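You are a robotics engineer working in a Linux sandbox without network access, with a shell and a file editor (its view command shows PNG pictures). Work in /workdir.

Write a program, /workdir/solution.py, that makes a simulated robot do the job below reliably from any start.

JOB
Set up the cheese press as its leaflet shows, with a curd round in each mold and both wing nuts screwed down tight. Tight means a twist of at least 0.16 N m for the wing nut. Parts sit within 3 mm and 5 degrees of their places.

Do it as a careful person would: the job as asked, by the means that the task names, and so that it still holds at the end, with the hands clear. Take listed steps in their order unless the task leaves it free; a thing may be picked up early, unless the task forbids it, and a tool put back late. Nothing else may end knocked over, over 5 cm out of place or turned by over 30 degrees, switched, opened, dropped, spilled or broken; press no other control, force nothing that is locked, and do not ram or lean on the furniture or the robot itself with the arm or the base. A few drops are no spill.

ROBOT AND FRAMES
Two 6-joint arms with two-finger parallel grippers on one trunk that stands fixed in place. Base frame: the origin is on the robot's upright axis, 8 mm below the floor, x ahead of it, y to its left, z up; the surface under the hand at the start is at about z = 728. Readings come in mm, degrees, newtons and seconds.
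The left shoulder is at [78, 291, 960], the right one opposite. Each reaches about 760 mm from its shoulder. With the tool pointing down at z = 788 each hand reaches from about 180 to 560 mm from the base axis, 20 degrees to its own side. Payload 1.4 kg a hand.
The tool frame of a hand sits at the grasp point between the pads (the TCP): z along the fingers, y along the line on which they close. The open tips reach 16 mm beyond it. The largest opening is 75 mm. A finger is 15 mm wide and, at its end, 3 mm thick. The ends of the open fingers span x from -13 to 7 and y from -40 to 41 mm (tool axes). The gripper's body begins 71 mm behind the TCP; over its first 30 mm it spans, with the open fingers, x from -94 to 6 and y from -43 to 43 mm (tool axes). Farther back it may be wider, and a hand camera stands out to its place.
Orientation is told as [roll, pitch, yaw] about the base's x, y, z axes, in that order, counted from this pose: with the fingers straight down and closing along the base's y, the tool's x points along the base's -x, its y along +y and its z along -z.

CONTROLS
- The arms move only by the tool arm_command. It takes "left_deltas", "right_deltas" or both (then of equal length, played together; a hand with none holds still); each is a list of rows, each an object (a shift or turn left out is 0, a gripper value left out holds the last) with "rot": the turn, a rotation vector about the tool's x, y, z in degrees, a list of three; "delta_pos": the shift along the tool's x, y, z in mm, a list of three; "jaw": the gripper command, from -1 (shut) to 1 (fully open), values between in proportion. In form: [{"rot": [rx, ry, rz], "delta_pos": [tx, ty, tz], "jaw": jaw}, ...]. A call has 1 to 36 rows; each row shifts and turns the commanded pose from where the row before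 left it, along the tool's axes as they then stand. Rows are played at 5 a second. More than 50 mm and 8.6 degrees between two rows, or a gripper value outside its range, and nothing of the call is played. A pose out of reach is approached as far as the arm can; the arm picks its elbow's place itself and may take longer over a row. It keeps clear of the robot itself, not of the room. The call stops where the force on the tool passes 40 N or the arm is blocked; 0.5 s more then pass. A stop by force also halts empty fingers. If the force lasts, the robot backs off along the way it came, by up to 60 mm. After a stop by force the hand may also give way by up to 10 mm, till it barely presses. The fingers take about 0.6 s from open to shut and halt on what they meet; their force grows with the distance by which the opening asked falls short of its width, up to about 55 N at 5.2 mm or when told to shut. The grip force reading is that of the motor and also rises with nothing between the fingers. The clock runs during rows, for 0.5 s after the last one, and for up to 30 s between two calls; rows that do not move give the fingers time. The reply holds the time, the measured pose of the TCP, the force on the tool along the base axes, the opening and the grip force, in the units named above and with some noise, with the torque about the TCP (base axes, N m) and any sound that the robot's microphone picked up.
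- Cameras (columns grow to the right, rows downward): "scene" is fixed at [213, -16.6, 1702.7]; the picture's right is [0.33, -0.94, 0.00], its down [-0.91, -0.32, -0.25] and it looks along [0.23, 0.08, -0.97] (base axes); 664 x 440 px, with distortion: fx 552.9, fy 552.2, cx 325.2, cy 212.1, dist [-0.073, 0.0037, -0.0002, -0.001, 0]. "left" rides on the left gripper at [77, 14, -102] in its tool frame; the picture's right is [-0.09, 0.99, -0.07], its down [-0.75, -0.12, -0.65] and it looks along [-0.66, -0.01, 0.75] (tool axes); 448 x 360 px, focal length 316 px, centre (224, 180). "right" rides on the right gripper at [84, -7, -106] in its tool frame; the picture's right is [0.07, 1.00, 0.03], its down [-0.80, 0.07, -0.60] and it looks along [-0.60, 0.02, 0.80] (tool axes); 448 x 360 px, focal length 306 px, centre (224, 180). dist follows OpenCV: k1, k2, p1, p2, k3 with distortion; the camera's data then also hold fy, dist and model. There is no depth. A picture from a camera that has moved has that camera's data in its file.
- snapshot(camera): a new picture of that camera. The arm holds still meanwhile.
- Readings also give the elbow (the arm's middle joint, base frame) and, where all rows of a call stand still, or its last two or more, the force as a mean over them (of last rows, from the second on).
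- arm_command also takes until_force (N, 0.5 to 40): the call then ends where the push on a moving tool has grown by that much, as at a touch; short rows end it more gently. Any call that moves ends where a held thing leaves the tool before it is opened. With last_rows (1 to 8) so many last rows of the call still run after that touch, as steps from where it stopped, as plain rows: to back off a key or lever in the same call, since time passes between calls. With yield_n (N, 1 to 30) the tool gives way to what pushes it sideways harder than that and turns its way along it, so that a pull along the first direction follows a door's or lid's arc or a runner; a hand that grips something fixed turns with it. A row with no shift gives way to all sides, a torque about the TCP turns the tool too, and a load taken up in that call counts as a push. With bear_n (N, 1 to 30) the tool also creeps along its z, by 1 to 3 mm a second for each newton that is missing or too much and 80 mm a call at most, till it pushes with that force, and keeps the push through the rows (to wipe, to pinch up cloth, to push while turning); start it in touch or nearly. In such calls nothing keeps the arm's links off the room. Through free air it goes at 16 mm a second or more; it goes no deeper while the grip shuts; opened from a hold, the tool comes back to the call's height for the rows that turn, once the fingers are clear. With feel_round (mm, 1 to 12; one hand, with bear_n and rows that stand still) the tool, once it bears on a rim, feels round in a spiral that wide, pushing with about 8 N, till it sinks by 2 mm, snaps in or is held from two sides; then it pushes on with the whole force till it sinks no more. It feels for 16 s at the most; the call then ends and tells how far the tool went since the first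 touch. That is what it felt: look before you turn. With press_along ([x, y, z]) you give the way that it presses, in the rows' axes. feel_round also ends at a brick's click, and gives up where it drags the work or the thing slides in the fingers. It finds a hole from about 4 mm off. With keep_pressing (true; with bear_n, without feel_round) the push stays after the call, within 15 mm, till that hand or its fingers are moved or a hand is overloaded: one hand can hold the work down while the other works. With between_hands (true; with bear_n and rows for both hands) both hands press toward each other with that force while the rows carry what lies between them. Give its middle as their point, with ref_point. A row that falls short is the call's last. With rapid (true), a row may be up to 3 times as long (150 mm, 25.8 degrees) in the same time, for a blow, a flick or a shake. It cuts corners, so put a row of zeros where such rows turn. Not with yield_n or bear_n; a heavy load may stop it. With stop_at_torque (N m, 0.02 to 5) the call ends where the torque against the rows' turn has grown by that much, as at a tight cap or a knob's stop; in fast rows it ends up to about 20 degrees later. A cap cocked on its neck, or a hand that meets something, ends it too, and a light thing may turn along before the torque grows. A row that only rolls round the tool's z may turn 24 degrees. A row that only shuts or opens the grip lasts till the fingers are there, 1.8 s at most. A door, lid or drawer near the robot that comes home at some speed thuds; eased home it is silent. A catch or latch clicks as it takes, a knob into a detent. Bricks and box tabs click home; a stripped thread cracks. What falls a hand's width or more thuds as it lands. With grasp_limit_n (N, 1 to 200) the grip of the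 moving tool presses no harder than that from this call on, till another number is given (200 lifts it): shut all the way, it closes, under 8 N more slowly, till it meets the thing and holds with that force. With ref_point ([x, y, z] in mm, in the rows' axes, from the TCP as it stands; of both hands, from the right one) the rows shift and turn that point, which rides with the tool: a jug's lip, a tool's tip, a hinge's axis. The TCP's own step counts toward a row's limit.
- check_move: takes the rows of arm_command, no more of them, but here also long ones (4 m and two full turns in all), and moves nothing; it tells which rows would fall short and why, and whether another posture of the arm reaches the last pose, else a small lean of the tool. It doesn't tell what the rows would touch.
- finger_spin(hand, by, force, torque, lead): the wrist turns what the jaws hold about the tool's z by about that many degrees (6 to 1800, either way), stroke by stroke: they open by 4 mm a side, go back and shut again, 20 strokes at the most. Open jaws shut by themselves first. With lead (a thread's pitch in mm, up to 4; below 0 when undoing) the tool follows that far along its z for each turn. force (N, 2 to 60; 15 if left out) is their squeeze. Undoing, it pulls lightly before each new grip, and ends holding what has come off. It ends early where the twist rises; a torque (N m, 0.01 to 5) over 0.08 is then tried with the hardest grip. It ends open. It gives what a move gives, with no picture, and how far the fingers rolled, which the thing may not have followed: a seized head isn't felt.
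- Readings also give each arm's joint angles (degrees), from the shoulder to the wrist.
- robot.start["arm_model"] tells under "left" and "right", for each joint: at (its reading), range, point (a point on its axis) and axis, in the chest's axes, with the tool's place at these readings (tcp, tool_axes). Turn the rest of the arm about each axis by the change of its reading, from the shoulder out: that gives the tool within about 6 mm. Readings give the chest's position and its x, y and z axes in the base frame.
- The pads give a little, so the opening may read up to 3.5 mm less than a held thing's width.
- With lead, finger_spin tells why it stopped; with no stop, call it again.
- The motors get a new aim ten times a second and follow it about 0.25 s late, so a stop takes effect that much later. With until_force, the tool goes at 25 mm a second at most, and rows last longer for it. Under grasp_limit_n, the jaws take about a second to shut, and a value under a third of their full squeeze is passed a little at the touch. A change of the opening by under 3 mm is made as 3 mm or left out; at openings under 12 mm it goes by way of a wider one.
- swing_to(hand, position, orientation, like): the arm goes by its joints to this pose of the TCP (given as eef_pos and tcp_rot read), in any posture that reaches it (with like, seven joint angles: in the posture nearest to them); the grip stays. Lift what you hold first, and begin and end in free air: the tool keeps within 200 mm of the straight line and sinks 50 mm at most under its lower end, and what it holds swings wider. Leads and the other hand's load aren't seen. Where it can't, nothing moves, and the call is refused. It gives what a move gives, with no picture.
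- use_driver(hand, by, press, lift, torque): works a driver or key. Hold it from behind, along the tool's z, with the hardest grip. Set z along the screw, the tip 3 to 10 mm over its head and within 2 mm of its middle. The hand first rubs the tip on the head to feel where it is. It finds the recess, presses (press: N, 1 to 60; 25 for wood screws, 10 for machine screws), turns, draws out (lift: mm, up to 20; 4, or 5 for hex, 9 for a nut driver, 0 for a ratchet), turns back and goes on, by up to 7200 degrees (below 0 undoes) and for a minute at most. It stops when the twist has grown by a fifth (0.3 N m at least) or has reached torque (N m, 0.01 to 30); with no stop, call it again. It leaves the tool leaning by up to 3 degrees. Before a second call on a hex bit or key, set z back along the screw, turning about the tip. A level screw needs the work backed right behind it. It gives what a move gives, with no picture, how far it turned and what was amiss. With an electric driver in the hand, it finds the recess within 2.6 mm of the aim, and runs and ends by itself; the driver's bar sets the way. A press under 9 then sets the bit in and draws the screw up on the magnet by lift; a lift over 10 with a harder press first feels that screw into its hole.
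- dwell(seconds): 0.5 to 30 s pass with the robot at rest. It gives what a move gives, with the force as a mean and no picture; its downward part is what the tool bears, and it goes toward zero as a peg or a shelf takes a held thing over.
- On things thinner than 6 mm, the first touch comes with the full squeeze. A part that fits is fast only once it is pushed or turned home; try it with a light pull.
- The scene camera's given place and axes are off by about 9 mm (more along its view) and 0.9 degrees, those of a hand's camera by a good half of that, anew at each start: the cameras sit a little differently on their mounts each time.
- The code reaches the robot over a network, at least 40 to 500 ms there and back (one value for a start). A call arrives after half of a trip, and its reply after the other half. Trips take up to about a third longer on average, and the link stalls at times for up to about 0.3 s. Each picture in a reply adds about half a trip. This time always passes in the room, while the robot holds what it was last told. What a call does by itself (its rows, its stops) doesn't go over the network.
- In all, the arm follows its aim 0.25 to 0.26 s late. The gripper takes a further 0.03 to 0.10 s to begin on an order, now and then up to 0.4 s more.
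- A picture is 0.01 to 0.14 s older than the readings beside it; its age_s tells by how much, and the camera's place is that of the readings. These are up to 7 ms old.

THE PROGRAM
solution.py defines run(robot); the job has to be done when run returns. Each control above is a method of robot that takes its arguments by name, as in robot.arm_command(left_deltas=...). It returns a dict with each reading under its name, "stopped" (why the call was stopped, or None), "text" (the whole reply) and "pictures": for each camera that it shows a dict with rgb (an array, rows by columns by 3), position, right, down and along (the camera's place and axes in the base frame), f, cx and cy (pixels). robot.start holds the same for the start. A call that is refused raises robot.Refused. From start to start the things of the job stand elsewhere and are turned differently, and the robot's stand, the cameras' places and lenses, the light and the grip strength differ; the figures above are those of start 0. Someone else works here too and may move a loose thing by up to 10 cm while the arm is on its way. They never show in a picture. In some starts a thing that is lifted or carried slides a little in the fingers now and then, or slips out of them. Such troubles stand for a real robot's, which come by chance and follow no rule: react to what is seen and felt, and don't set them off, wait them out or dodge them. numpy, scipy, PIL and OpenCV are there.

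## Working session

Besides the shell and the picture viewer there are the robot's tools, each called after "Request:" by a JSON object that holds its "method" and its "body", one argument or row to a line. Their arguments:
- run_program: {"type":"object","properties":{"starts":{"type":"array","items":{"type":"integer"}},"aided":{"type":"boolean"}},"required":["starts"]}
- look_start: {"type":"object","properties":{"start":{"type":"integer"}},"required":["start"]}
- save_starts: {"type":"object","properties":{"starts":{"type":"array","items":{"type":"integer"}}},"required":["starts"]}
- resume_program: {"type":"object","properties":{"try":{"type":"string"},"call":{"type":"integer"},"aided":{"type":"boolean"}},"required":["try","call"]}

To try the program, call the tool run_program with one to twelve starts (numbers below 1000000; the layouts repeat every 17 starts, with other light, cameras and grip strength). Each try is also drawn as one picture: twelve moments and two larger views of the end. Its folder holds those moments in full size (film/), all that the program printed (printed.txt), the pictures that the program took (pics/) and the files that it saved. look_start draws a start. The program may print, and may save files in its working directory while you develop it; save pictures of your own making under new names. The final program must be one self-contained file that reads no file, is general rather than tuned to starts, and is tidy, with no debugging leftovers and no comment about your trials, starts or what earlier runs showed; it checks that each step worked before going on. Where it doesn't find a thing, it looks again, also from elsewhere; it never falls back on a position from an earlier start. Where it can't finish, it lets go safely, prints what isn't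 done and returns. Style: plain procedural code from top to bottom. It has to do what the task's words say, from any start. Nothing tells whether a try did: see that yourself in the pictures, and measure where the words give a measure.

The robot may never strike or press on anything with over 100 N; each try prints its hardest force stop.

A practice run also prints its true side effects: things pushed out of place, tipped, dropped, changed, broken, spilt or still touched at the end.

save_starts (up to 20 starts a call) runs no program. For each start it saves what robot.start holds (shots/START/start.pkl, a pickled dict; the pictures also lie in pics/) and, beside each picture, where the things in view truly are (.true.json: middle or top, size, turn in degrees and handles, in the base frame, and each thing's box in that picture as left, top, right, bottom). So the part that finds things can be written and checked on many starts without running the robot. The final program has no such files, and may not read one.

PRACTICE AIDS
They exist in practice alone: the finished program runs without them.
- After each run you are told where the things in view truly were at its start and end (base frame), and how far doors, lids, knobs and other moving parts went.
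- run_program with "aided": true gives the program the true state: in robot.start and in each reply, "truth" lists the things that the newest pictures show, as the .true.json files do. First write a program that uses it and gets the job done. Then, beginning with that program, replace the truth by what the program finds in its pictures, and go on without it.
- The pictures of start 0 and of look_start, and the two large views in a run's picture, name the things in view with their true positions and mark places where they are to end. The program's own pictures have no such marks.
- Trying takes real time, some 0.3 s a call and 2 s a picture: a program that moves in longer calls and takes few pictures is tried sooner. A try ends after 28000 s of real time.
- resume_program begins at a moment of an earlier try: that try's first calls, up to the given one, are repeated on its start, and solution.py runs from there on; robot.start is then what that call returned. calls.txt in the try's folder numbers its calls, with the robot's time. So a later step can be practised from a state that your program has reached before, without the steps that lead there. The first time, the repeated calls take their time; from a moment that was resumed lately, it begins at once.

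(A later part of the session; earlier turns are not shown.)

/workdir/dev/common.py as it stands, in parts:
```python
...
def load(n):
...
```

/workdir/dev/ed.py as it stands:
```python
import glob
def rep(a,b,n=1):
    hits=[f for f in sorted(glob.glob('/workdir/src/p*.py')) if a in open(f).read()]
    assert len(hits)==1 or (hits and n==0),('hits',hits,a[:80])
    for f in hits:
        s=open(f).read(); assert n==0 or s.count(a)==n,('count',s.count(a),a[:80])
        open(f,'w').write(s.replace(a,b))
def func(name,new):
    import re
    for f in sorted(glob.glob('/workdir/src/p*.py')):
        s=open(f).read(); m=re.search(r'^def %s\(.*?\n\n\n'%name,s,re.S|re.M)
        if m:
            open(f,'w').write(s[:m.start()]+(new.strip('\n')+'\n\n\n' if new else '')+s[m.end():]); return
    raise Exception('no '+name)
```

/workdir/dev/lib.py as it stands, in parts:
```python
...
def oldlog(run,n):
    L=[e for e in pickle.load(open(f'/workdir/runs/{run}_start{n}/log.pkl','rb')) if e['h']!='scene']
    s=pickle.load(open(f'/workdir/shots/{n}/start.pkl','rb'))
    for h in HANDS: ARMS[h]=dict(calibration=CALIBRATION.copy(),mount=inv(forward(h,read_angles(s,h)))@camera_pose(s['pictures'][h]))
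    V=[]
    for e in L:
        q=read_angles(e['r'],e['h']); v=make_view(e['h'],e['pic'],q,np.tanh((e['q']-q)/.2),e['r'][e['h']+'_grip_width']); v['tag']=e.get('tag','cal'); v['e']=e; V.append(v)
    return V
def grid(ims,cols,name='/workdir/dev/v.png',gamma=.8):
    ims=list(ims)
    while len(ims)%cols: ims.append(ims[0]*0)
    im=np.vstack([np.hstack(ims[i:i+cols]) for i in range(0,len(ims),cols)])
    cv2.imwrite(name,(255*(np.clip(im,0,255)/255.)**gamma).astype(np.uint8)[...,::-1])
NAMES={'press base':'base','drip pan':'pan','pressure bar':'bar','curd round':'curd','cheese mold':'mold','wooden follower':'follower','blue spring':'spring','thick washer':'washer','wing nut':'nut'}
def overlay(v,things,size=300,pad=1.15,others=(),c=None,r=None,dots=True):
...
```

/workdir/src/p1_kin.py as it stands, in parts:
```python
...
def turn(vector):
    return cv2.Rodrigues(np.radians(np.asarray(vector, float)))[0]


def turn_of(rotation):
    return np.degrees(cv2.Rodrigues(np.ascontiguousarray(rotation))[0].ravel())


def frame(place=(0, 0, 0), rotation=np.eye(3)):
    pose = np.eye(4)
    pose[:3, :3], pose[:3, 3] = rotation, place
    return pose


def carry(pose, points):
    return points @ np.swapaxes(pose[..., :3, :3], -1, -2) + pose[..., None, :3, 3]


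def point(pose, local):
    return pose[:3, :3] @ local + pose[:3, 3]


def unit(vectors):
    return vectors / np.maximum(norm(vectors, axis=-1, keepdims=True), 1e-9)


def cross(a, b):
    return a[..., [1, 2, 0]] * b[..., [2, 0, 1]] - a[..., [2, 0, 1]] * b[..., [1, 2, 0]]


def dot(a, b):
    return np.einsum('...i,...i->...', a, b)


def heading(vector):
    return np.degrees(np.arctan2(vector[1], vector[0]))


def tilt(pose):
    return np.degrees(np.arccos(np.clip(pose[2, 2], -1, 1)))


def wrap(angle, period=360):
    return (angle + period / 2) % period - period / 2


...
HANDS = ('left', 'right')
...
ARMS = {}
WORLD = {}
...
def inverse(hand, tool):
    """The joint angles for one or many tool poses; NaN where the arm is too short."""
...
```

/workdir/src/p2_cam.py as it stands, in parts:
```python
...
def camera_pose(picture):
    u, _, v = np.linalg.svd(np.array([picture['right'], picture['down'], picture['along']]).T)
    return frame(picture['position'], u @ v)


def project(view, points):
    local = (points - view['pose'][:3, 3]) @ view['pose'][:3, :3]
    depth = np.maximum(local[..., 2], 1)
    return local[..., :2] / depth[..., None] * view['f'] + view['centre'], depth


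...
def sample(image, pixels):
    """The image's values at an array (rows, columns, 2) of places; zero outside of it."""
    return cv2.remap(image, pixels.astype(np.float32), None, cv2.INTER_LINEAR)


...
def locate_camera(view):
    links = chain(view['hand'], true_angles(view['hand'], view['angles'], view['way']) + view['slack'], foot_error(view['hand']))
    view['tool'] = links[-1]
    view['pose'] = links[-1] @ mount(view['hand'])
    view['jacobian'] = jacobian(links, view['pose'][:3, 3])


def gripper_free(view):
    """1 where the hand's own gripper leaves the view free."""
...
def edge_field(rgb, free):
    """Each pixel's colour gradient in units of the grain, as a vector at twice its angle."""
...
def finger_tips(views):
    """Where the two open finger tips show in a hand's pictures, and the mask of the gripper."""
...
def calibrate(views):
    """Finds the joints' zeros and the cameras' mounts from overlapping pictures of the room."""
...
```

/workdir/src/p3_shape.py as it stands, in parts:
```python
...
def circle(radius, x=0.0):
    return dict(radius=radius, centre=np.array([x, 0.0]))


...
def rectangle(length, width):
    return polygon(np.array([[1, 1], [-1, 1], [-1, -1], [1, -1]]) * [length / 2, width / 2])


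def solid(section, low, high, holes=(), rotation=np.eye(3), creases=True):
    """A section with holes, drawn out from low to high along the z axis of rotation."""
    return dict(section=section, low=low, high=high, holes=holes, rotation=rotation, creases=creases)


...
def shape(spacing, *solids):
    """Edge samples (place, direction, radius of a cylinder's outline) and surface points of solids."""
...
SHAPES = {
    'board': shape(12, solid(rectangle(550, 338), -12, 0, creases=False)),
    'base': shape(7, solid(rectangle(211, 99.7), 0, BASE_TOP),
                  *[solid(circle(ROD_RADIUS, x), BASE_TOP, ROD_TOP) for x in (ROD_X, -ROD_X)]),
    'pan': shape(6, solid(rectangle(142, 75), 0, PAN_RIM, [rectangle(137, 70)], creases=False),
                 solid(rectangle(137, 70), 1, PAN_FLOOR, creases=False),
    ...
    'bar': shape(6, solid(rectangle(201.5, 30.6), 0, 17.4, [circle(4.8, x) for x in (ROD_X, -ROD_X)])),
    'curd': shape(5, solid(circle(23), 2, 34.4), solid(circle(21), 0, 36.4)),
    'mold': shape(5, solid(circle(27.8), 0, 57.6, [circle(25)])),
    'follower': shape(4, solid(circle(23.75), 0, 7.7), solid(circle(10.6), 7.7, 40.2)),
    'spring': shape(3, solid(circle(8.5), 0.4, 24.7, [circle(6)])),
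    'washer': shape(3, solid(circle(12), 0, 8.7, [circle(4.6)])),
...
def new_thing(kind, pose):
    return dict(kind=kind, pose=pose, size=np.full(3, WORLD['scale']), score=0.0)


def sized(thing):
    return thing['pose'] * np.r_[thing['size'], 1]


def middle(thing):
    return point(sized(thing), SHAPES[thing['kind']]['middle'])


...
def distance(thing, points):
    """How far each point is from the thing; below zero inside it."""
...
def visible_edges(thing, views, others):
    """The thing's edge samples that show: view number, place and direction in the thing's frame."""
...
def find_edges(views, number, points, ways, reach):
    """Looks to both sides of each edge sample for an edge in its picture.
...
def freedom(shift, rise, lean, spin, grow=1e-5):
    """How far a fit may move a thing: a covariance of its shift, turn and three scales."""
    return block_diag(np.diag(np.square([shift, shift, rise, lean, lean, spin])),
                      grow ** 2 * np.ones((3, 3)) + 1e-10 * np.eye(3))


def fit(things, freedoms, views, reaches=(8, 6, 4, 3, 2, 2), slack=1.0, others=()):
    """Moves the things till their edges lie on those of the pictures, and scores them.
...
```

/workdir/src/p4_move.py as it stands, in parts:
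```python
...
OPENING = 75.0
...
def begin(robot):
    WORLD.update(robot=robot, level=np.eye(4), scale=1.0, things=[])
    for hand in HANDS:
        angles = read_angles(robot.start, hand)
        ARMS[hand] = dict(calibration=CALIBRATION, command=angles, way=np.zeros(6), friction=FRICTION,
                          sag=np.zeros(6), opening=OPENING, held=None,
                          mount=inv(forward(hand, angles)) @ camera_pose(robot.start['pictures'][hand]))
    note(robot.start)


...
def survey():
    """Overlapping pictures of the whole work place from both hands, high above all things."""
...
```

```bash
cd /workdir && cat >> dev/lib.py <<'EOF'
class End(BaseException): pass
class Replay:
    class Refused(Exception): pass
    def __init__(s,d,stop=None):
        d=sorted(glob.glob(f'/workdir/runs/*{d}'))[-1]; s.dir=d
        s.start,s.log=pickle.load(open(d+'/rec.pkl','rb')); s.i=0; s.stop=stop or len(s.log); s.clock=0; s.truth=s.start.get('truth')
        s.pics=[f for f in sorted(glob.glob(d+'/pics/*.png'),key=lambda f:int(os.path.basename(f).split('_')[0])) if not os.path.basename(f).startswith('000')]; s.k=0
    def __getattr__(s,name):
        def call(**k):
            if s.i>=s.stop: raise End()
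            n,a,o=s.log[s.i]
            if n!=name or a.get('camera')!=k.get('camera'): print('DIVERGED at',s.i,n,name); raise End()
            s.i+=1
            if isinstance(o,str): raise s.Refused(o)
            o=dict(o); o['pictures']={c:dict(p) for c,p in o['pictures'].items()}
            for c,p in o['pictures'].items(): p['rgb']=cv2.imread(s.pics[s.k])[...,::-1].copy(); s.k+=1
            s.clock=o.get('clock',s.clock); s.last=o; s.truth=o.get('truth') or s.truth
            return o
        return call
def alltruth(R,upto=52):
    out=[]
    for n,a,o in R.log[:upto][::-1]:
        for t in (o.get('truth') or []) if n=='snapshot' else []:
            if 'centre' in t and not any(u['name']==t['name'] and norm(np.subtract(u['centre'],t['centre']))<20 for u in out): out.append(t)
    return out
def save_state(name,V):
    pickle.dump(([{k:x for k,x in v.items() if k not in('looks','colour','edges','bins')} for v in V],ARMS,{k:x for k,x in WORLD.items() if k!='robot'}),open(f'/workdir/dev/cache/{name}.pkl','wb'))
def load_state(name):
    V,A,W=pickle.load(open(f'/workdir/dev/cache/{name}.pkl','rb')); ARMS.update(A); WORLD.update(W)
    for v in V: locate_camera(v); prepare_view(v)
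    return V
EOF
mkdir -p dev/cache; cd dev; python - <<'EOF'
from ed import *
func('make_view','''
def prepare_view(view):
    locate_camera(view)
    view['free'] = gripper_free(view)
    view['colour'] = np.log(cv2.GaussianBlur(view['rgb'].astype(np.float32), (0, 0), 1.0) + 10)
    view['edges'] = edge_field(view['rgb'], view['free'])


def make_view(hand, picture, angles, way, width):
    exact = inverse(hand, camera_pose(picture) @ inv(ARMS[hand]['mount']))
    view = dict(hand=hand, rgb=np.asarray(picture['rgb'], np.uint8), f=picture['f'],
                centre=np.array([picture['cx'], picture['cy']]) - 0.5, way=way, width=width,
                angles=exact if abs(exact - angles).max() < 3 else angles, slack=np.zeros(6))
    prepare_view(view)
    return view
''')
EOF
cat > t7.py <<'EOF'
from lib import *
I=[]
for n in range(102,114):
    R=Replay(f'010_start{n}'); begin(R); V=survey(); a=calibrate(V)
    for v in V: prepare_view(v)
    tr=alltruth(R); z=tr[[t['name'] for t in tr].index('press base')]['foot_top_z'][0]
    print(n,a,len(tr),z,[len(finger_tips([v for v in V if v['hand']==h])[0]) for h in HANDS],*[ARMS[h]['calibration'][[0,3,4,5,6,7,8]].round(1) for h in HANDS])
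    WORLD['truth']=tr; save_state(n,V)
    gx,gy=np.meshgrid(np.arange(820,100,-2.),np.arange(480,-480,-2.),indexing='ij'); G=np.dstack([gx,gy,gx*0+z])
    S=np.array([np.where(sample(v['free'],project(v,G)[0])[...,None]>.9,sample(v['rgb'],project(v,G)[0]),np.nan) for v in V])
    I.append(np.nan_to_num(np.nanmedian(S,0)))
grid(I,4)
EOF
python t7.py 2>&1 | grep -v -i warn
```

```text
  I.append(np.nan_to_num(np.nanmedian(S,0)))
102 5670 18 741.0 [2, 2] [-0.3  1.1 -0.7  0.4 -2.1  1.6 -6.3] [-0.2  2.2 -0.8  0.2 -1.   1.9 -4.9]
103 6624 18 726.0 [2, 2] [ 0.2 -1.4 -2.   1.6  0.8 -0.4  1.2] [-0.6 -0.2  1.1 -1.7 -5.5 -0.7 -2.6]
104 6551 19 733.0 [2, 2] [ 0.5  0.3  0.5 -1.2 -4.2 -3.8  0.9] [ 1.4 -0.9 -2.5 -0.4 -7.8  2.6  0.9]
105 4067 21 734.0 [2, 2] [ 0.1 -1.8 -0.5  1.2  0.1  1.7 -6.1] [ 0.  -1.4  0.  -0.8  2.   5.2  5.4]
106 6988 20 727.0 [2, 2] [ -1.1  -4.3   0.    3.6  -5.6   0.5 -20.2] [-0.6 -1.3 -1.4  2.5 -1.2 -0.5 -3.6]
107 4515 18 737.0 [2, 2] [-0.4 -3.1  2.  -3.   1.   3.4  0.7] [ 0.3 -3.1 -0.6 -2.2 -1.2 -0.8  7.5]
108 5422 18 728.0 [2, 2] [ 1.1 -0.7 -1.3 -0.3 -4.7  1.7 -9. ] [ 1.  -3.  -1.1  0.3 -0.8  2.2  6.9]
109 5973 18 741.0 [2, 2] [ 1.  -1.8 -2.  -1.6  6.  -5.4  4. ] [ 0.2 -2.4  1.4  0.3  5.4  9.8 -0.3]
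110 4803 18 733.0 [2, 2] [ 0.8  3.8  1.1  4.6 -5.4  3.4  6.4] [ 1.  -0.3  2.3 -0.2  5.5  0.6 -0.2]
111 3782 19 721.0 [2, 2] [-0.1  2.1 -1.1  0.6  1.2 -4.5 -2.9] [ 0.8  1.7 -3.6 -1.  -1.9 -4.7  0.8]
112 4055 19 732.0 [2, 2] [-0.6  0.9  3.3 -2.4 -3.1  0.7  3.4] [ 0.4  0.4  0.3  3.   5.8 -3.  -2.7]
113 5174 18 726.0 [2, 2] [-0.1  1.5 -2.  -1.   1.6  2.5  3.5] [ 0.3  2.6 -0.9 -0.1 -4.  -4.3  2.2]
```

View /workdir/dev/v.png

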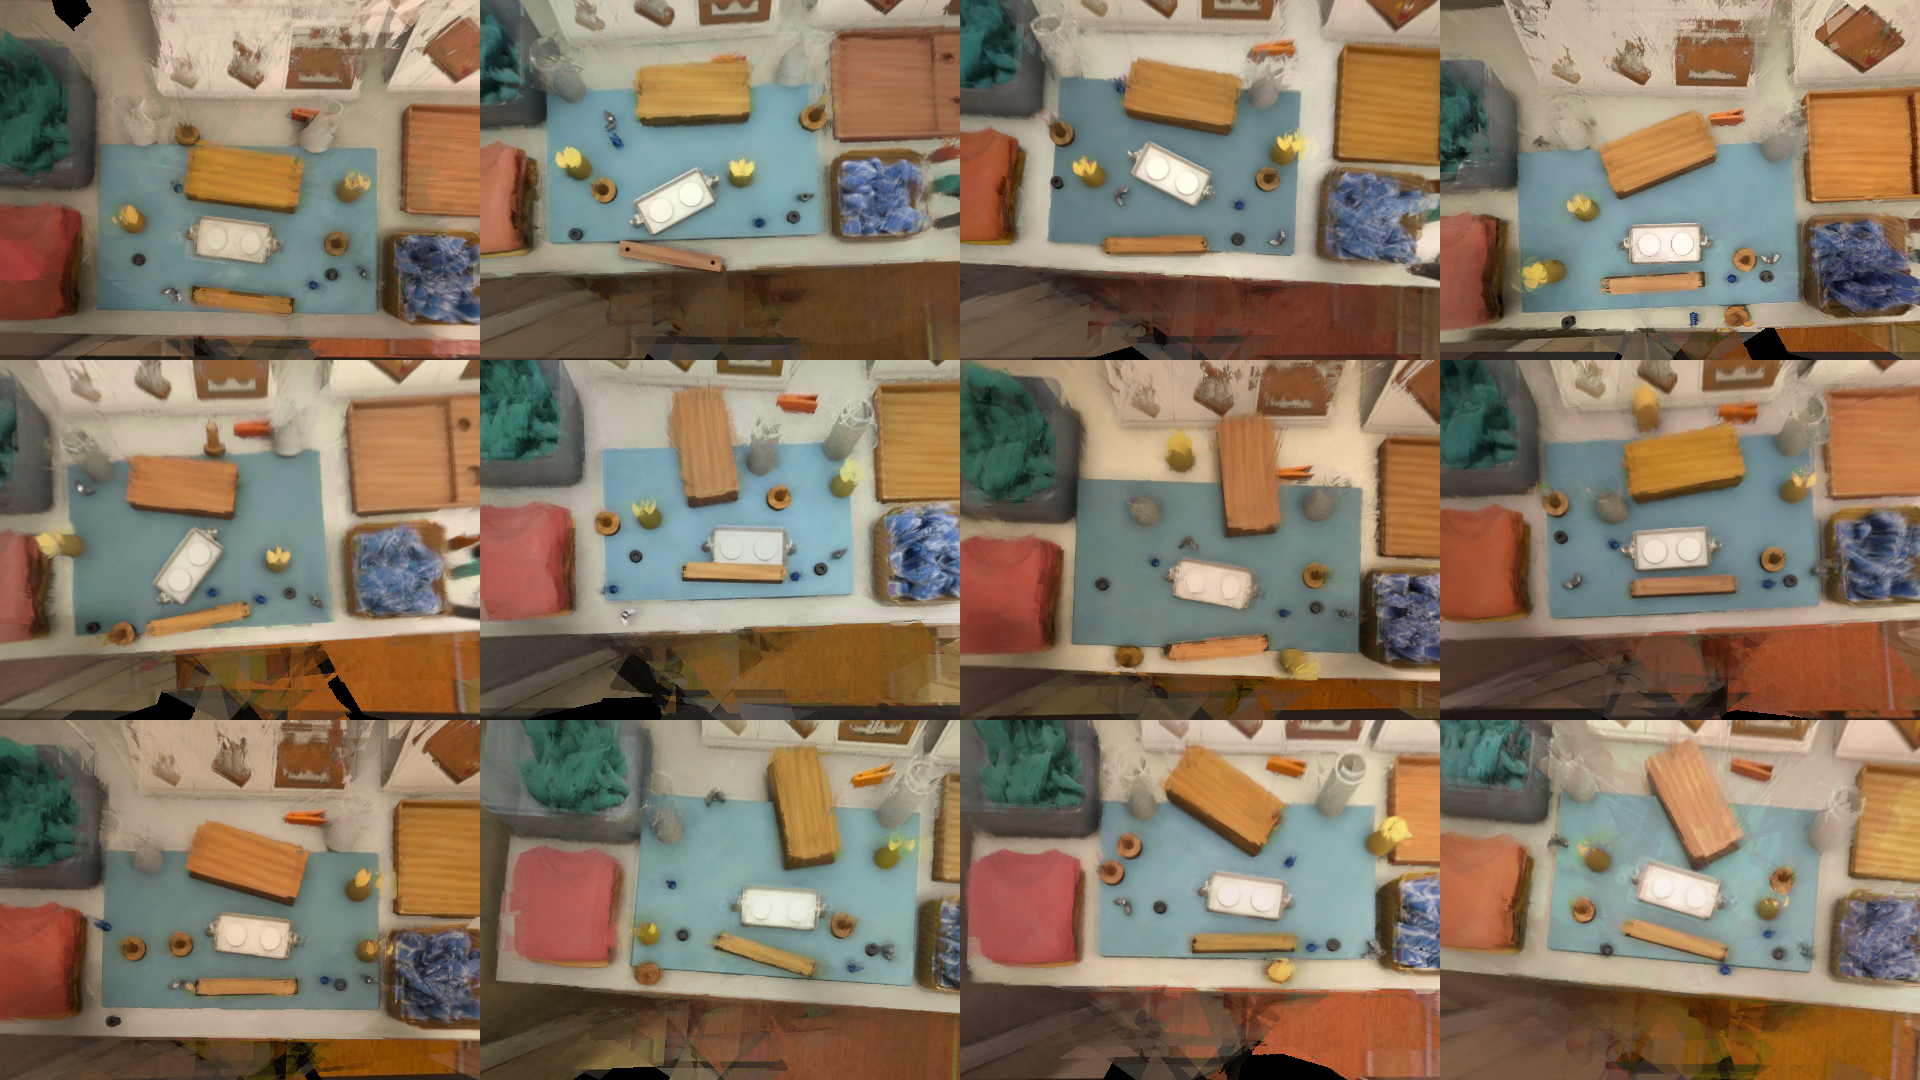

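```bash
cd /workdir && cat > src/p5_find.py <<'EOF'
# ---------------------------------------------------------------- finding the board and the parts

CELL = 3.0
PLAN = np.dstack(np.meshgrid(np.arange(120, 820, CELL), np.arange(-480, 480, CELL), indexing='ij'))
TABLE_HEIGHT = 728
# Turns logarithms of red, green and blue into brightness, redness and yellowness.
TONE = np.array([[1 / 3, 1, 0], [1 / 3, -1, 1], [1 / 3, 0, -1]], np.float32)


def at_height(places, height):
    return np.concatenate([places[..., :2], (np.zeros(places.shape[:-1]) + height)[..., None]], -1)


def tones_at(views, points):
    """What colour each view shows at an array (rows, columns) of points; NaN where it shows none."""
    tones = []
    for view in views:
        pixels = project(view, points)[0]
        tones.append(np.where(sample(view['free'], pixels)[..., None] > 0.9,
                              sample(view['colour'], pixels) @ TONE - ARMS[view['hand']]['cast'], np.nan))
    return np.array(tones)


def share(flags, tones):
    """In what share of the views that show a place the flag is set."""
    return flags.sum(0) / (np.isfinite(tones[..., 0]).sum(0) + 0.5)


def board_guess(views, height):
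    tones = tones_at(views, at_height(PLAN, height))
    centre = (abs(PLAN - [450, 0]) < [130, 200]).all(-1)
    usual = np.zeros((len(views), 1, 1, 3))
    for hand in HANDS:
        own = np.array([view['hand'] == hand for view in views])
        seen = tones[own][:, centre].reshape(-1, 3)
        usual[own] = np.median(seen[seen[:, 1] < np.nanmedian(seen[:, 1])], 0)
    like = share(norm((tones - usual) * [0.3, 1, 1], axis=-1) < 0.15, tones) > 0.4
    labels, _ = ndimage.label(ndimage.binary_opening(like, iterations=2))
    cells = PLAN[labels == 1 + np.bincount(labels.ravel())[1:].argmax()]
    place, sides, angle = cv2.minAreaRect(cells.astype(np.float32))
    board = new_thing('board', frame([*place, height], turn(Z * (angle + 90 * (sides[1] > sides[0])))))
    board['size'] = np.array([(max(sides) + CELL) / 550, (min(sides) + CELL) / 338, 1])
    return board


def find_board(views):
    """Fits the work board and turns the frame of reference so that the board lies level."""
    loose = np.diag(np.square([20, 20, 20, 2, 2, 3, 0.05, 0.05, 0.01]))
    boards = [board_guess(views, TABLE_HEIGHT + rise) for rise in (-15, -5, 5, 15, 25)]
    for board in boards:
        fit([board], [loose], views, (9, 7, 6, 5, 4, 3, 3, 2, 2), 0.5)
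    board = WORLD['board'] = max(boards, key=lambda thing: thing['score'])
    place = board['pose'][:3, 3]
    WORLD['level'] = frame(place, turn(np.degrees(cross(board['pose'][:3, 2], Z)))) @ frame(-place)
    board['pose'] = WORLD['level'] @ board['pose']
    for view in views:
        locate_camera(view)
    top = at_height(PLAN, place[2])
    for hand in HANDS:
        tones = tones_at([view for view in views if view['hand'] == hand], top)
        ARMS[hand]['cast'] = np.nanmedian(tones[:, distance(board, top) < 1], (0, 1))


EOF
cd dev; python - <<'EOF'
from ed import *
rep("sag=np.zeros(6), opening=OPENING, held=None,","sag=np.zeros(6), cast=np.zeros(3), opening=OPENING, held=None,")
rep("'curd': shape(5, solid(circle(23), 2, 34.4), solid(circle(21), 0, 36.4))","'curd': shape(5, solid(circle(23), 2.6, 33.8), solid(circle(20.4), 0, 36.4))")
rep("[circle(25)]","[circle(25.6)]")
rep("solid(circle(8.5), 0.4, 24.7, [circle(6)])","solid(circle(8.2), 0.4, 24.7, [circle(5.5)])")
EOF
cat > t8.py <<'EOF'
from lib import *
from scipy.spatial.transform import Rotation as Rot
import warnings; warnings.simplefilter('ignore')
C={}
for n in range(102,114):
    V=load_state(n); t0=time.time()
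    for h in HANDS: ARMS[h]['cast']=np.zeros(3)
    find_board(V); b=WORLD['board']; tr=WORLD['truth']; tb=[t for t in tr if 'board' in t['name']][0]
    T=frame([*tb['centre'][:2],tb['foot_top_z'][1]],turn(Z*(heading(b['pose'][:,0])+wrap(tb['yaw']-heading(b['pose'][:,0]),180)))); G=b['pose']@inv(T)
    WORLD['scale']=[t for t in tr if 'base' in t['name']][0]['size'][0]/211; E=[]; WORLD['true']=[]
    for t in tr:
        if t['name'] not in NAMES: continue
        k=NAMES[t['name']]; t['at']=point(G,np.array(t['centre'])); t['kind']=k; WORLD['true'].append(t)
        if t['tilt']>3 and k!='nut': continue
        th=new_thing(k,G@frame(t['centre'],turn(Z*t['yaw']))@frame(-SHAPES[k]['middle']*WORLD['scale'])); vs=seen(th,V,10)
        if k!='nut': fit([th],[freedom(5,3,1,5)],vs,(4,3,3,2,2,2)); E.append([*(middle(th)-t['at']),th['score']])
        P=carry(sized(th),SHAPES[k]['skin']*[.6,.6,.7])[:60]; x=tones_at(vs,P[None]).reshape(-1,3); x=x[np.isfinite(x[:,0])]; C.setdefault(k,[]).append(np.r_[np.median(x,0),np.diff(np.percentile(x,[16,84],axis=0),axis=0)[0]/2])
    top=at_height(PLAN,b['pose'][2,3]-12); d=distance(b,top); x=tones_at(V,top)[:,(d>8)&(d<30)].reshape(-1,3); x=x[np.isfinite(x[:,0])]; C.setdefault('table',[]).append(np.r_[np.median(x,0),np.diff(np.percentile(x,[25,75],axis=0),axis=0)[0]/1.35])
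    E=np.array(E); print(n,'%.2f %.1fs'%(b['score'],time.time()-t0),b['size'][:2]*[550,338]-tb['size'][:2],tb['size'][2],turn_of(WORLD['level'][:3,:3])[:2],b['pose'][:3,3]-T[:3,3],E.mean(0),E.std(0)); save_state(f'b{n}',V)
for k,x in C.items(): x=np.array(x); print(k,x[:,:3].mean(0),x[:,:3].std(0),'within',x[:,3:].mean(0))
EOF
python t8.py
```

```text
102 0.69 1.3s [-3.09 -1.88] 13.0 [-0.04 -0.67] [-12.17  -3.37  -3.3 ] [ 0.41 -0.15  1.67  0.68] [1.04 0.83 1.56 0.07]
103 0.69 1.3s [-3.75 -2.99] 13.0 [ 0.06 -1.62] [ -4.62  -3.54 -11.29] [0.2  0.08 1.35 0.67] [1.16 0.74 1.64 0.07]
104 0.57 1.4s [-2.74 -1.86] 11.0 [ 0.13 -1.04] [-5.01  3.8  -7.89] [-0.18 -0.28  1.72  0.65] [0.69 0.48 1.57 0.11]
105 0.61 1.3s [-2.54 -1.87] 11.0 [ 0.02 -0.87] [ 1.18 -0.67 -5.86] [0.04 0.12 2.11 0.69] [1.11 1.1  1.59 0.08]
106 0.63 1.2s [-1.97 -1.83] 12.0 [ 0.14 -1.  ] [  7.91 -10.91  -9.89] [-0.35  0.03  2.26  0.57] [0.82 0.66 1.73 0.07]
107 0.67 1.3s [-1.97 -1.87] 12.0 [-0.22 -0.74] [ 8.65  3.65 -9.02] [-0.04  0.46  1.02  0.66] [0.64 0.41 1.75 0.08]
108 0.61 1.3s [-1.38 -1.66] 13.0 [-0.05 -0.67] [ 6.12  3.94 -5.76] [-0.25 -0.44  1.72  0.67] [0.83 0.31 2.   0.08]
109 0.70 1.3s [-1.91 -2.09] 12.0 [ 0.16 -1.17] [ 2.71  3.18 -9.32] [-0.17  0.08  1.49  0.63] [0.44 0.37 1.81 0.08]
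110 0.65 1.3s [-3.25 -2.05] 11.0 [-0.01 -0.76] [-10.83   9.08  -3.22] [-0.2  -0.33  2.52  0.66] [0.5  0.47 1.54 0.08]
111 0.61 1.3s [-4.62 -3.58] 12.0 [-0.01 -1.18] [-14.97  -3.79  -4.  ] [ 0.57 -0.6   1.52  0.69] [0.84 0.55 1.45 0.08]
112 0.61 1.3s [-4.14 -3.56] 13.0 [-0.03 -0.76] [-5.47  4.94 -4.59] [ 0.67 -0.15  0.59  0.64] [0.63 0.41 1.37 0.08]
113 0.66 1.3s [-3.26 -3.1 ] 11.0 [ 0.15 -0.94] [-15.8   -4.18  -5.47] [0.6  0.03 1.58 0.64] [1.13 0.85 1.71 0.08]
base [-0.1   0.62  0.7 ] [0.08 0.05 0.19] within [0.13 0.03 0.09]
pan [0.55 0.25 0.11] [0.1  0.03 0.02] within [0.11 0.02 0.03]
bar [-0.15  0.58  0.57] [0.13 0.05 0.09] within [0.28 0.04 0.09]
curd [-0.03  0.4   0.77] [0.24 0.05 0.12] within [0.47 0.05 0.11]
spring [-0.79 -0.25 -0.45] [0.13 0.09 0.04] within [0.37 0.08 0.09]
washer [-0.89  0.27  0.06] [0.19 0.02 0.03] within [0.28 0.04 0.03]
follower [-0.61  0.62  0.62] [0.13 0.05 0.09] within [0.45 0.06 0.09]
nut [-0.32  0.21  0.07] [0.15 0.04 0.04] within [0.4  0.1  0.04]
table [0.14 0.28 0.16] [0.13 0.02 0.03] within [0.29 0.05 0.06]
mold [-0.09  0.25  0.16] [0.12 0.02 0.03] within [0.24 0.03 0.03]
```

```bash
cd /workdir && cat >> src/p5_find.py <<'EOF'
BOARD_THICKNESS = 12.0
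COUNTS = {'base': 1, 'pan': 1, 'bar': 1, 'curd': 2, 'mold': 2, 'follower': 2, 'spring': 2, 'washer': 2, 'nut': 2}
# Each kind's tone against the board's, and how far it may differ from that.
TONES = {'base': ([-.2, .62, .7], [.6, .1, .28]), 'pan': ([.5, .25, .11], [.25, .06, .07]),
         'bar': ([-.2, .58, .57], [.6, .1, .2]), 'curd': ([0, .4, .77], [.7, .09, .2]),
         'mold': ([-.1, .25, .16], [.45, .06, .07]), 'follower': ([-.6, .62, .62], [.7, .1, .18]),
         'spring': ([-.8, -.25, -.45], [.6, .17, .15]), 'washer': ([-.95, .27, .06], [.35, .08, .07]),
         'nut': ([-.3, .26, .08], [.8, .08, .1])}
# The ways in which a kind can rest: its rotation, and after what turn about the upright it looks the same.
STANDING, LYING = (np.eye(3), 1), (turn(X * 90), 180)
RESTS = {'base': [(np.eye(3), 180)], 'pan': [(np.eye(3), 180)], 'bar': [(np.eye(3), 180), LYING],
         'curd': [STANDING, LYING], 'mold': [STANDING, LYING], 'spring': [STANDING, LYING],
         'follower': [STANDING, (turn(X * 112), 360)], 'washer': [STANDING],
         'nut': [(np.eye(3), 180), *[(turn(X * 90) @ turn(Z * roll), 360) for roll in (18, -18)]]}


def off_board(places):
    """How far places lie outside the board's outline; below zero on the board."""
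    board = WORLD['board']
    local = (places[..., :2] - board['pose'][:2, 3]) @ board['pose'][:2, :2]
    return (abs(local) - board['size'][:2] * [275, 169]).max(-1)


def ground(places):
    return WORLD['board']['pose'][2, 3] - BOARD_THICKNESS * (off_board(places) > 0)


def likeness(kind, tones):
    usual, spread = TONES[kind]
    return np.nan_to_num(1 / (1 + (norm((tones - usual) / spread, axis=-1) / 2.3) ** 6))


def best_views(views, place, count):
    """The nearest views that show a place and its surroundings."""
    around = place + 20 * np.array([[X, -X, Y, -Y, 0 * X]])
    worth = np.array([sample(view['free'], project(view, around)[0]).mean() ** 2 / norm(view['pose'][:3, 3] - place)
                      for view in views])
    return [views[k] for k in np.argsort(-worth)[:count] if worth[k] > 0]


def edge_maps(view):
    """For eight directions: how clearly an edge of that direction runs near each pixel."""
    if 'bins' not in view:
        field = view['edges'] * view['free'][..., None]
        maps = []
        for angle in np.arange(8) * np.pi / 4:
            here = np.maximum(field @ np.float32([np.cos(angle), np.sin(angle)]), 0) ** 2
            clear = here / (here + 2) * here / (dot(field, field) + 1e-9)
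            maps.append(cv2.GaussianBlur(cv2.dilate(clear, np.ones((3, 3))), (0, 0), 1.0))
        view['bins'] = np.array(maps) - 0.7 * cv2.GaussianBlur(np.mean(maps, 0), (0, 0), 8)
        view['bins'] = np.where(view['free'] > 0, view['bins'], 0.15).astype(np.float16)
    return view['bins']


def match_shifts(thing, shifts, views):
    """How well the thing's edges meet those of the pictures at each of many shifts."""
    number, local, ways = visible_edges(thing, views, ())
    pose, total, count = sized(thing), np.zeros(len(shifts)), 10
    for k, view in enumerate(views):
        own = np.flatnonzero(number == k)
        own = own[::len(own) // 40 + 1]
        rotation, maps = view['pose'][:3, :3], edge_maps(view)
        points = (carry(pose, local[own]) - view['pose'][:3, 3]) @ rotation
        normal = cross(points, ways[own] @ pose[:3, :3].T @ rotation)
        direction = np.round(np.arctan2(normal[:, 1], normal[:, 0]) * 8 / np.pi).astype(int) % 8
        x, y, z = (points.T[:, :, None] + (shifts @ rotation).T[:, None]).astype(np.float32)
        column = (x / z * view['f'] + view['centre'][0] + 0.5).astype(int).clip(0, maps.shape[2] - 1)
        row = (y / z * view['f'] + view['centre'][1] + 0.5).astype(int).clip(0, maps.shape[1] - 1)
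        total += maps[direction[:, None], row, column].sum(0, np.float32)
        count += len(own)
    return total / count


def resting(kind, rotation, place):
    """A thing so turned, with its middle over a place and its lowest point at that place's height."""
    thing = new_thing(kind, frame(rotation=rotation))
    lowest = carry(sized(thing), SHAPES[kind]['skin'])[:, 2].min()
    thing['pose'][:3, 3] = place - [*middle(thing)[:2], lowest]
    return thing


def guesses(kind, cells, views):
    """For each way of resting, the best of some neighbouring cells to put such a thing on."""
    centre = cells.mean(0)
    outward = unit(np.array([*(off_board(centre + np.eye(2)) - off_board(centre)), 0]))
    on_edge = abs(off_board(cells)) < 0.6 * SHAPES[kind]['reach']
    found = []
    for (rotation, period), lean in itertools.product(RESTS[kind], (0, 14, 27)):
        places = at_height(cells, ground(cells))
        if lean:
            places = at_height(cells[on_edge], WORLD['board']['pose'][2, 3] - BOARD_THICKNESS)
        if not len(places) or (lean and period > 1):
            continue
        for spin in np.arange(0, period, min(360 / SHAPES[kind]['reach'], 18)):
            thing = resting(kind, turn(cross(Z, outward) * lean) @ turn(Z * spin) @ rotation, places.mean(0))
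            scores = match_shifts(thing, places - places.mean(0), views)
            thing['pose'][:3, 3] += places[scores.argmax()] - places.mean(0)
            thing['score'] = scores.max()
            found.append(thing)
    return sorted(found, key=lambda thing: -thing['score'])[:3]


def coloured_right(thing, views):
    """In what share of the pictures the thing's inside has the colour of its kind."""
    skin = SHAPES[thing['kind']]['skin']
    inside = SHAPES[thing['kind']]['middle'] * 0.3 + skin * 0.7
    tones = tones_at(views, carry(sized(thing), inside)[None]).reshape(-1, 3)
    return share(likeness(thing['kind'], tones), tones)


def overlap(thing, others):
    skin = carry(sized(thing), SHAPES[thing['kind']]['skin'])
    return any(norm(middle(other) - middle(thing)) < 12 or (distance(other, skin) < 0).mean() > 0.12 for other in others)


def bare_ground(views):
    """The cells of the plan in which some pictures show the plain board or table."""
    points = at_height(PLAN, ground(PLAN))
    tones = tones_at(views, points)
    beside = off_board(PLAN)
    table = np.nanmedian(tones[:, (beside > 8) & (beside < 30)], (0, 1))
    plain = norm((tones - (beside > 0)[..., None] * table) * [0.22, 1, 1], axis=-1) < 0.14
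    for k, view in enumerate(views):
        busy = cv2.dilate(norm(view['edges'], axis=2), np.ones((5, 5)))
        plain[k] &= sample(busy, project(view, points)[0]) < 1.5
    return share(plain, tones)


def detect(kind, views, area, others):
    """The things of a kind that the views show in an area of the plan, the likeliest first."""
    height = {'nut': 7, 'follower': 12}.get(kind, min(SHAPES[kind]['middle'][2], 22))
    points = at_height(PLAN, ground(PLAN) + height)
    tones = tones_at(views, points)
    blur = {'base': 22, 'pan': 16, 'bar': 7, 'curd': 7, 'mold': 8, 'follower': 6}.get(kind, 2)
    likely = area & (ndimage.gaussian_filter(share(likeness(kind, tones), tones), blur / CELL)
                     > (0.35 if blur == 2 else 0.55))
    for other in others:
        likely[likely] = distance(other, points[likely]) > 3
    cells, rough = PLAN[likely], []
    tiles = np.unique(cells // 60, axis=0, return_inverse=True)[1].ravel()
    for tile in np.unique(tiles):
        near = best_views(views, points[likely][tiles == tile].mean(0), 6)
        rough += guesses(kind, cells[tiles == tile], near) if near else []
    rough = sorted(rough, key=lambda thing: -thing['score'])[:20]
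    for thing in rough:
        near = best_views(views, middle(thing), 10)
        thing['rough'] = thing['score']
        fit([thing], [freedom(6, 3, 8, 10, WORLD['doubt'])], near, (5, 4, 3, 3, 2, 2), others=others)
        thing['colour'] = coloured_right(thing, near)
        thing['worth'] = (thing['score'] + thing['rough']) / 2 * min(1, 0.4 + thing['colour'])
    found = []
    for thing in sorted(rough, key=lambda thing: -thing['worth']):
        if not overlap(thing, [*others, *found]):
            found.append(thing)
    return found


EOF
cd dev; python - <<'EOF'
from ed import *
rep("solid(rectangle(550, 338), -12, 0, creases=False)","solid(rectangle(550, 338), -12, -1.2, creases=False)")
rep("tones[:, distance(board, top) < 1]","tones[:, off_board(PLAN) < 0]")
EOF
cat > t9.py <<'EOF'
from lib import *
import warnings; warnings.simplefilter('ignore')
I=[]
for n in map(int,sys.argv[1:]):
    V=load_state(f'b{n}'); t0=time.time(); WORLD['board']['pose'][2,3]+=1.2; WORLD['doubt']=1e-4
    bare=bare_ground(V); area=(off_board(PLAN)<110)&(bare<.8); T=[]; s=''; I.append(np.dstack([bare*255,bare*255,area*255])[::-1,::-1])
    for k,c in COUNTS.items():
        t1=time.time(); F=detect(k,V,area,T); T+=F[:c]; s+=f' |{k[:3]}'
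        for i,f in enumerate(F[:c+1]):
            t=min([t for t in WORLD['true'] if t['kind']==k],key=lambda t:norm(t['at']-middle(f))); e=norm(t['at']-middle(f)); dt=abs(tilt(f['pose'])-t['tilt'])
            s+=' %d'%(f['worth']*100)+('' if (e<5 and dt<7) or i>=c else '(BAD %.0f %.0f %.2f %.2f %.2f)'%(e,dt,f['rough'],f['score'],f['colour']))
    print(n,'%.0fs'%(time.time()-t0),s); WORLD['things']=T; save_state(f'd{n}',V)
grid(I,3,f'/workdir/dev/v{sys.argv[1]}.png')
EOF
python t9.py 102 103 104 105 106 107 & python t9.py 108 109 110 111 112 113; wait
```

```text
102 38s  |bas 58(BAD 6 0 0.50 0.68 0.70) 32 |pan 59 18 |bar 73 45 |cur 71 70 6 |mol 57 56 27 |fol 67 49 24 |spr 62 54 34 |was 68 67 21 |nut 52 46 31
103 39s  |bas 56(BAD 6 0 0.55 0.63 0.55) 25 |pan 59 20 |bar 70 43 |cur 72 72 15 |mol 61 52 30 |fol 70 63 26 |spr 62 58 25 |was 69 60 42 |nut 49 43 29
104 42s  |bas 55(BAD 6 0 0.59 0.64 0.51) 14 |pan 56 24 |bar 75 35 |cur 73 65 14 |mol 55 49 29 |fol 70 68 25 |spr 61 46 26 |was 68 66 17 |nut 49 48 27
105 28s  |bas 58(BAD 7 0 0.52 0.65 0.75) 29 |pan 60 20 |bar 76 49 |cur 74 71 |mol 61 51 32 |fol 68 39(BAD 2 10 0.39 0.39 0.94) 27 |spr 63 52 24 |was 68 57(BAD 3 8 0.59 0.56 0.77) 30 |nut 49 48 29
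106 37s  |bas 54(BAD 7 0 0.51 0.59 0.61) 27 |pan 50 27 |bar 65 34 |cur 65 62 23 |mol 51(BAD 1 7 0.53 0.49 0.97) 46 33 |fol 57 44 25 |spr 53 52 20 |was 62 54(BAD 2 8 0.55 0.54 0.69) 22 |nut 43 35 30
107 35s  |bas 53(BAD 7 0 0.57 0.59 0.53) 27 |pan 55 22 |bar 50(BAD 22 3 0.45 0.56 0.97) 43 |cur 73 64 22 |mol 58 57 29 |fol 69 56 21 |spr 60 60 25 |was 70 65 23 |nut 49 46 27
108 40s  |bas 54(BAD 8 0 0.48 0.61 0.63) 30 |pan 59 25 |bar 72 46 |cur 60 60 23 |mol 64 60 29 |fol 70 40(BAD 3 8 0.40 0.41 0.71) 27 |spr 64 63 25 |was 70 69 17 |nut 53 49 26
109 43s  |bas 54(BAD 7 0 0.51 0.61 0.58) 27 |pan 56 26 |bar 71 41 |cur 65 48 21 |mol 64 55 29 |fol 67 66 |spr 57 56 23 |was 66 65 27 |nut 44 42 34
110 40s  |bas 58(BAD 7 0 0.53 0.65 0.62) 32 |pan 57 23 |bar 70 40 |cur 69 66 21 |mol 63 46 23 |fol 69 69 25 |spr 61 57 24 |was 65 58(BAD 2 9 0.61 0.56 0.94) 20 |nut 49 46 28
111 31s  |bas 56(BAD 6 0 0.59 0.62 0.54) 29 |pan 56 23 |bar 74 41 |cur 70 69 24 |mol 62 58 26 |fol 69 60 23 |spr 63 63 26 |was 70 67 25 |nut 44 44 29
112 32s  |bas 49 29 |pan 57 21 |bar 68 42 |cur 65 61 26 |mol 56 54 31 |fol 68 66 31 |spr 57 57 27 |was 68 65 24 |nut 46 37 28
113 39s  |bas 47(BAD 7 0 0.53 0.59 0.45) 26 |pan 57 26 |bar 72 30 |cur 69 69 25 |mol 58 55 31 |fol 69 63 25 |spr 58 55 23 |was 66 61 26 |nut 46 44 30
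```

View /workdir/dev/v102.png

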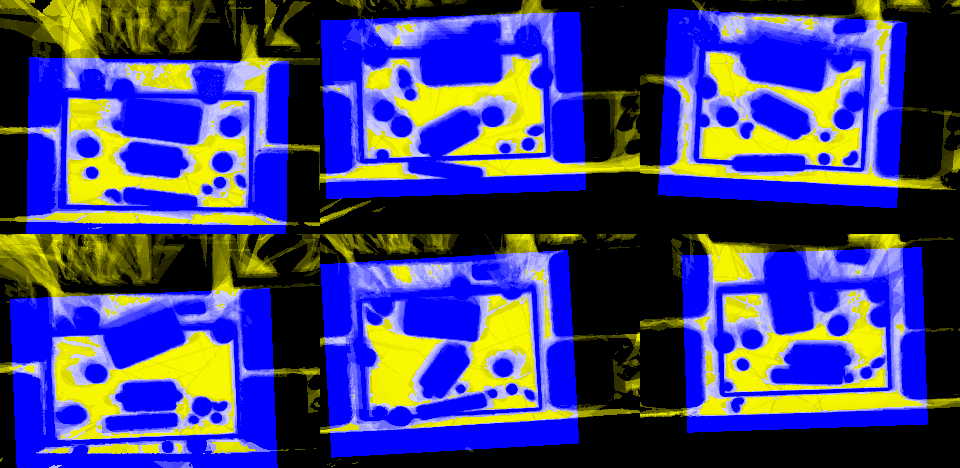

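```bash
cd /workdir/dev && cat > dims.py <<'EOF'
from lib import *
import warnings; warnings.simplefilter('ignore')
M={'base':(dict(L=211,W=99.7,T=25,X=84.5,r=3.9,H=171.9),lambda L,W,T,X,r,H:shape(7,solid(rectangle(L,W),0,T),*[solid(circle(r,x),T,H) for x in(X,-X)])),
'pan':(dict(L=142,W=75,H=17,w=2.5,F=2.9,S=5.8,r=24,sx=33,X=84.5,R=9.5,h=4.6,T=21.3),lambda L,W,H,w,F,S,r,sx,X,R,h,T:shape(5,solid(rectangle(L,W),0,H,[rectangle(L-2*w,W-2*w)],creases=False),solid(rectangle(L-2*w,W-2*w),.5,F,creases=False),*[solid(circle(r,x),F,S) for x in(sx,-sx)],*[solid(circle(R,x),0,T,[circle(h,x)]) for x in(X,-X)])),
'bar':(dict(L=201.5,W=30.6,H=17.4,h=4.6,X=84.5),lambda L,W,H,h,X:shape(6,solid(rectangle(L,W),0,H,[circle(h,x) for x in(X,-X)]))),
'follower':(dict(R=23.75,T=7.7,r=10.6,H=40.2),lambda R,T,r,H:shape(4,solid(circle(R),0,T),solid(circle(r),T,H))),
'mold':(dict(R=27.8,r=25.6,H=57.6),lambda R,r,H:shape(5,solid(circle(R),0,H,[circle(r)]))),
'curd':(dict(R=23,r=20.4,c=2.6,H=36.4),lambda R,r,c,H:shape(5,solid(circle(R),c,H-c),solid(circle(r),0,H))),
'washer':(dict(R=12,r=4.6,H=8.7),lambda R,r,H:shape(3,solid(circle(R),0,H,[circle(r)]))),
'spring':(dict(R=8.2,r=5.5,H=24.7,b=.4),lambda R,r,H,b:shape(3,solid(circle(R),b,H,[circle(r)])))}
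def tune(k,D,rise=.15):
    p,f=M[k]; p=dict(p)
    def obj(p,refit=False):
        SHAPES[k]=f(**p); s=[]
        for th,vs in D:
            if refit: z=th['pose'][2,3]; fit([th],[freedom(3,rise,.1,2)],vs,(3,2,2),.3)
            n,l,w=visible_edges(th,vs,()); P=sized(th); o,c,_=find_edges(vs,n,carry(P,l),w@P[:3,:3].T,3); s.append((c*np.exp(-(o/1.)**2)).mean())
        return np.mean(s)
    for st in (2,1,.5,.3,.15):
        b=obj(p,True)
        for a in p:
            for sg in (1,-1):
                for _ in range(3):
                    q=dict(p); q[a]+=sg*st; s=obj(q)
                    if s<=b: break
                    p,b=q,s
    print(k,len(D),'%.3f'%b,{a:round(x,1) for a,x in p.items()},flush=True)
if __name__=='__main__':
  D={}
  for n in (102,103,105,108,110,111,112):
    V=load_state(f'd{n}')
    for v in V: v.pop('colour'); v.pop('rgb')
    for th in WORLD['things']:
        t=min([t for t in WORLD['true'] if t['kind']==th['kind']],key=lambda t:norm(t['at']-middle(th)))
        if t['tilt']<1 and th['kind'] in sys.argv[1:]:
            th['pose']=frame([*middle(th)[:2],ground(middle(th))+.3],turn(Z*heading(th['pose'][:,0]))); D.setdefault(th['kind'],[]).append((th,best_views(V,middle(th),10)))
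  for k in D: tune(k,D[k])
EOF
python dims.py base pan & python dims.py bar follower mold curd washer spring; wait
```

```text
bar 7 0.818 {'L': 201.0, 'W': 30.5, 'H': 16.4, 'h': 3.9, 'X': 84.4}
base 5 0.641 {'L': 209.7, 'W': 98.4, 'T': 24.9, 'X': 84.3, 'r': 3.2, 'H': 170.8}
curd 12 0.658 {'R': 23, 'r': 20.4, 'c': 3.8, 'H': 37.2}
follower 10 0.738 {'R': 23.4, 'T': 8.4, 'r': 11.1, 'H': 38.6}
spring 13 0.614 {'R': 7.9, 'r': 7.4, 'H': 22.2, 'b': 0.2}
washer 14 0.708 {'R': 11.5, 'r': 4.6, 'H': 8.2}
mold 9 0.651 {'R': 28.1, 'r': 24.0, 'H': 56.6}
pan 7 0.597 {'L': 144.4, 'W': 75.5, 'H': 14, 'w': 3.4, 'F': 3.2, 'S': 3.8, 'r': 24.6, 'sx': 33.5, 'X': 84.2, 'R': 9.7, 'h': 3.7, 'T': 20.2}
```

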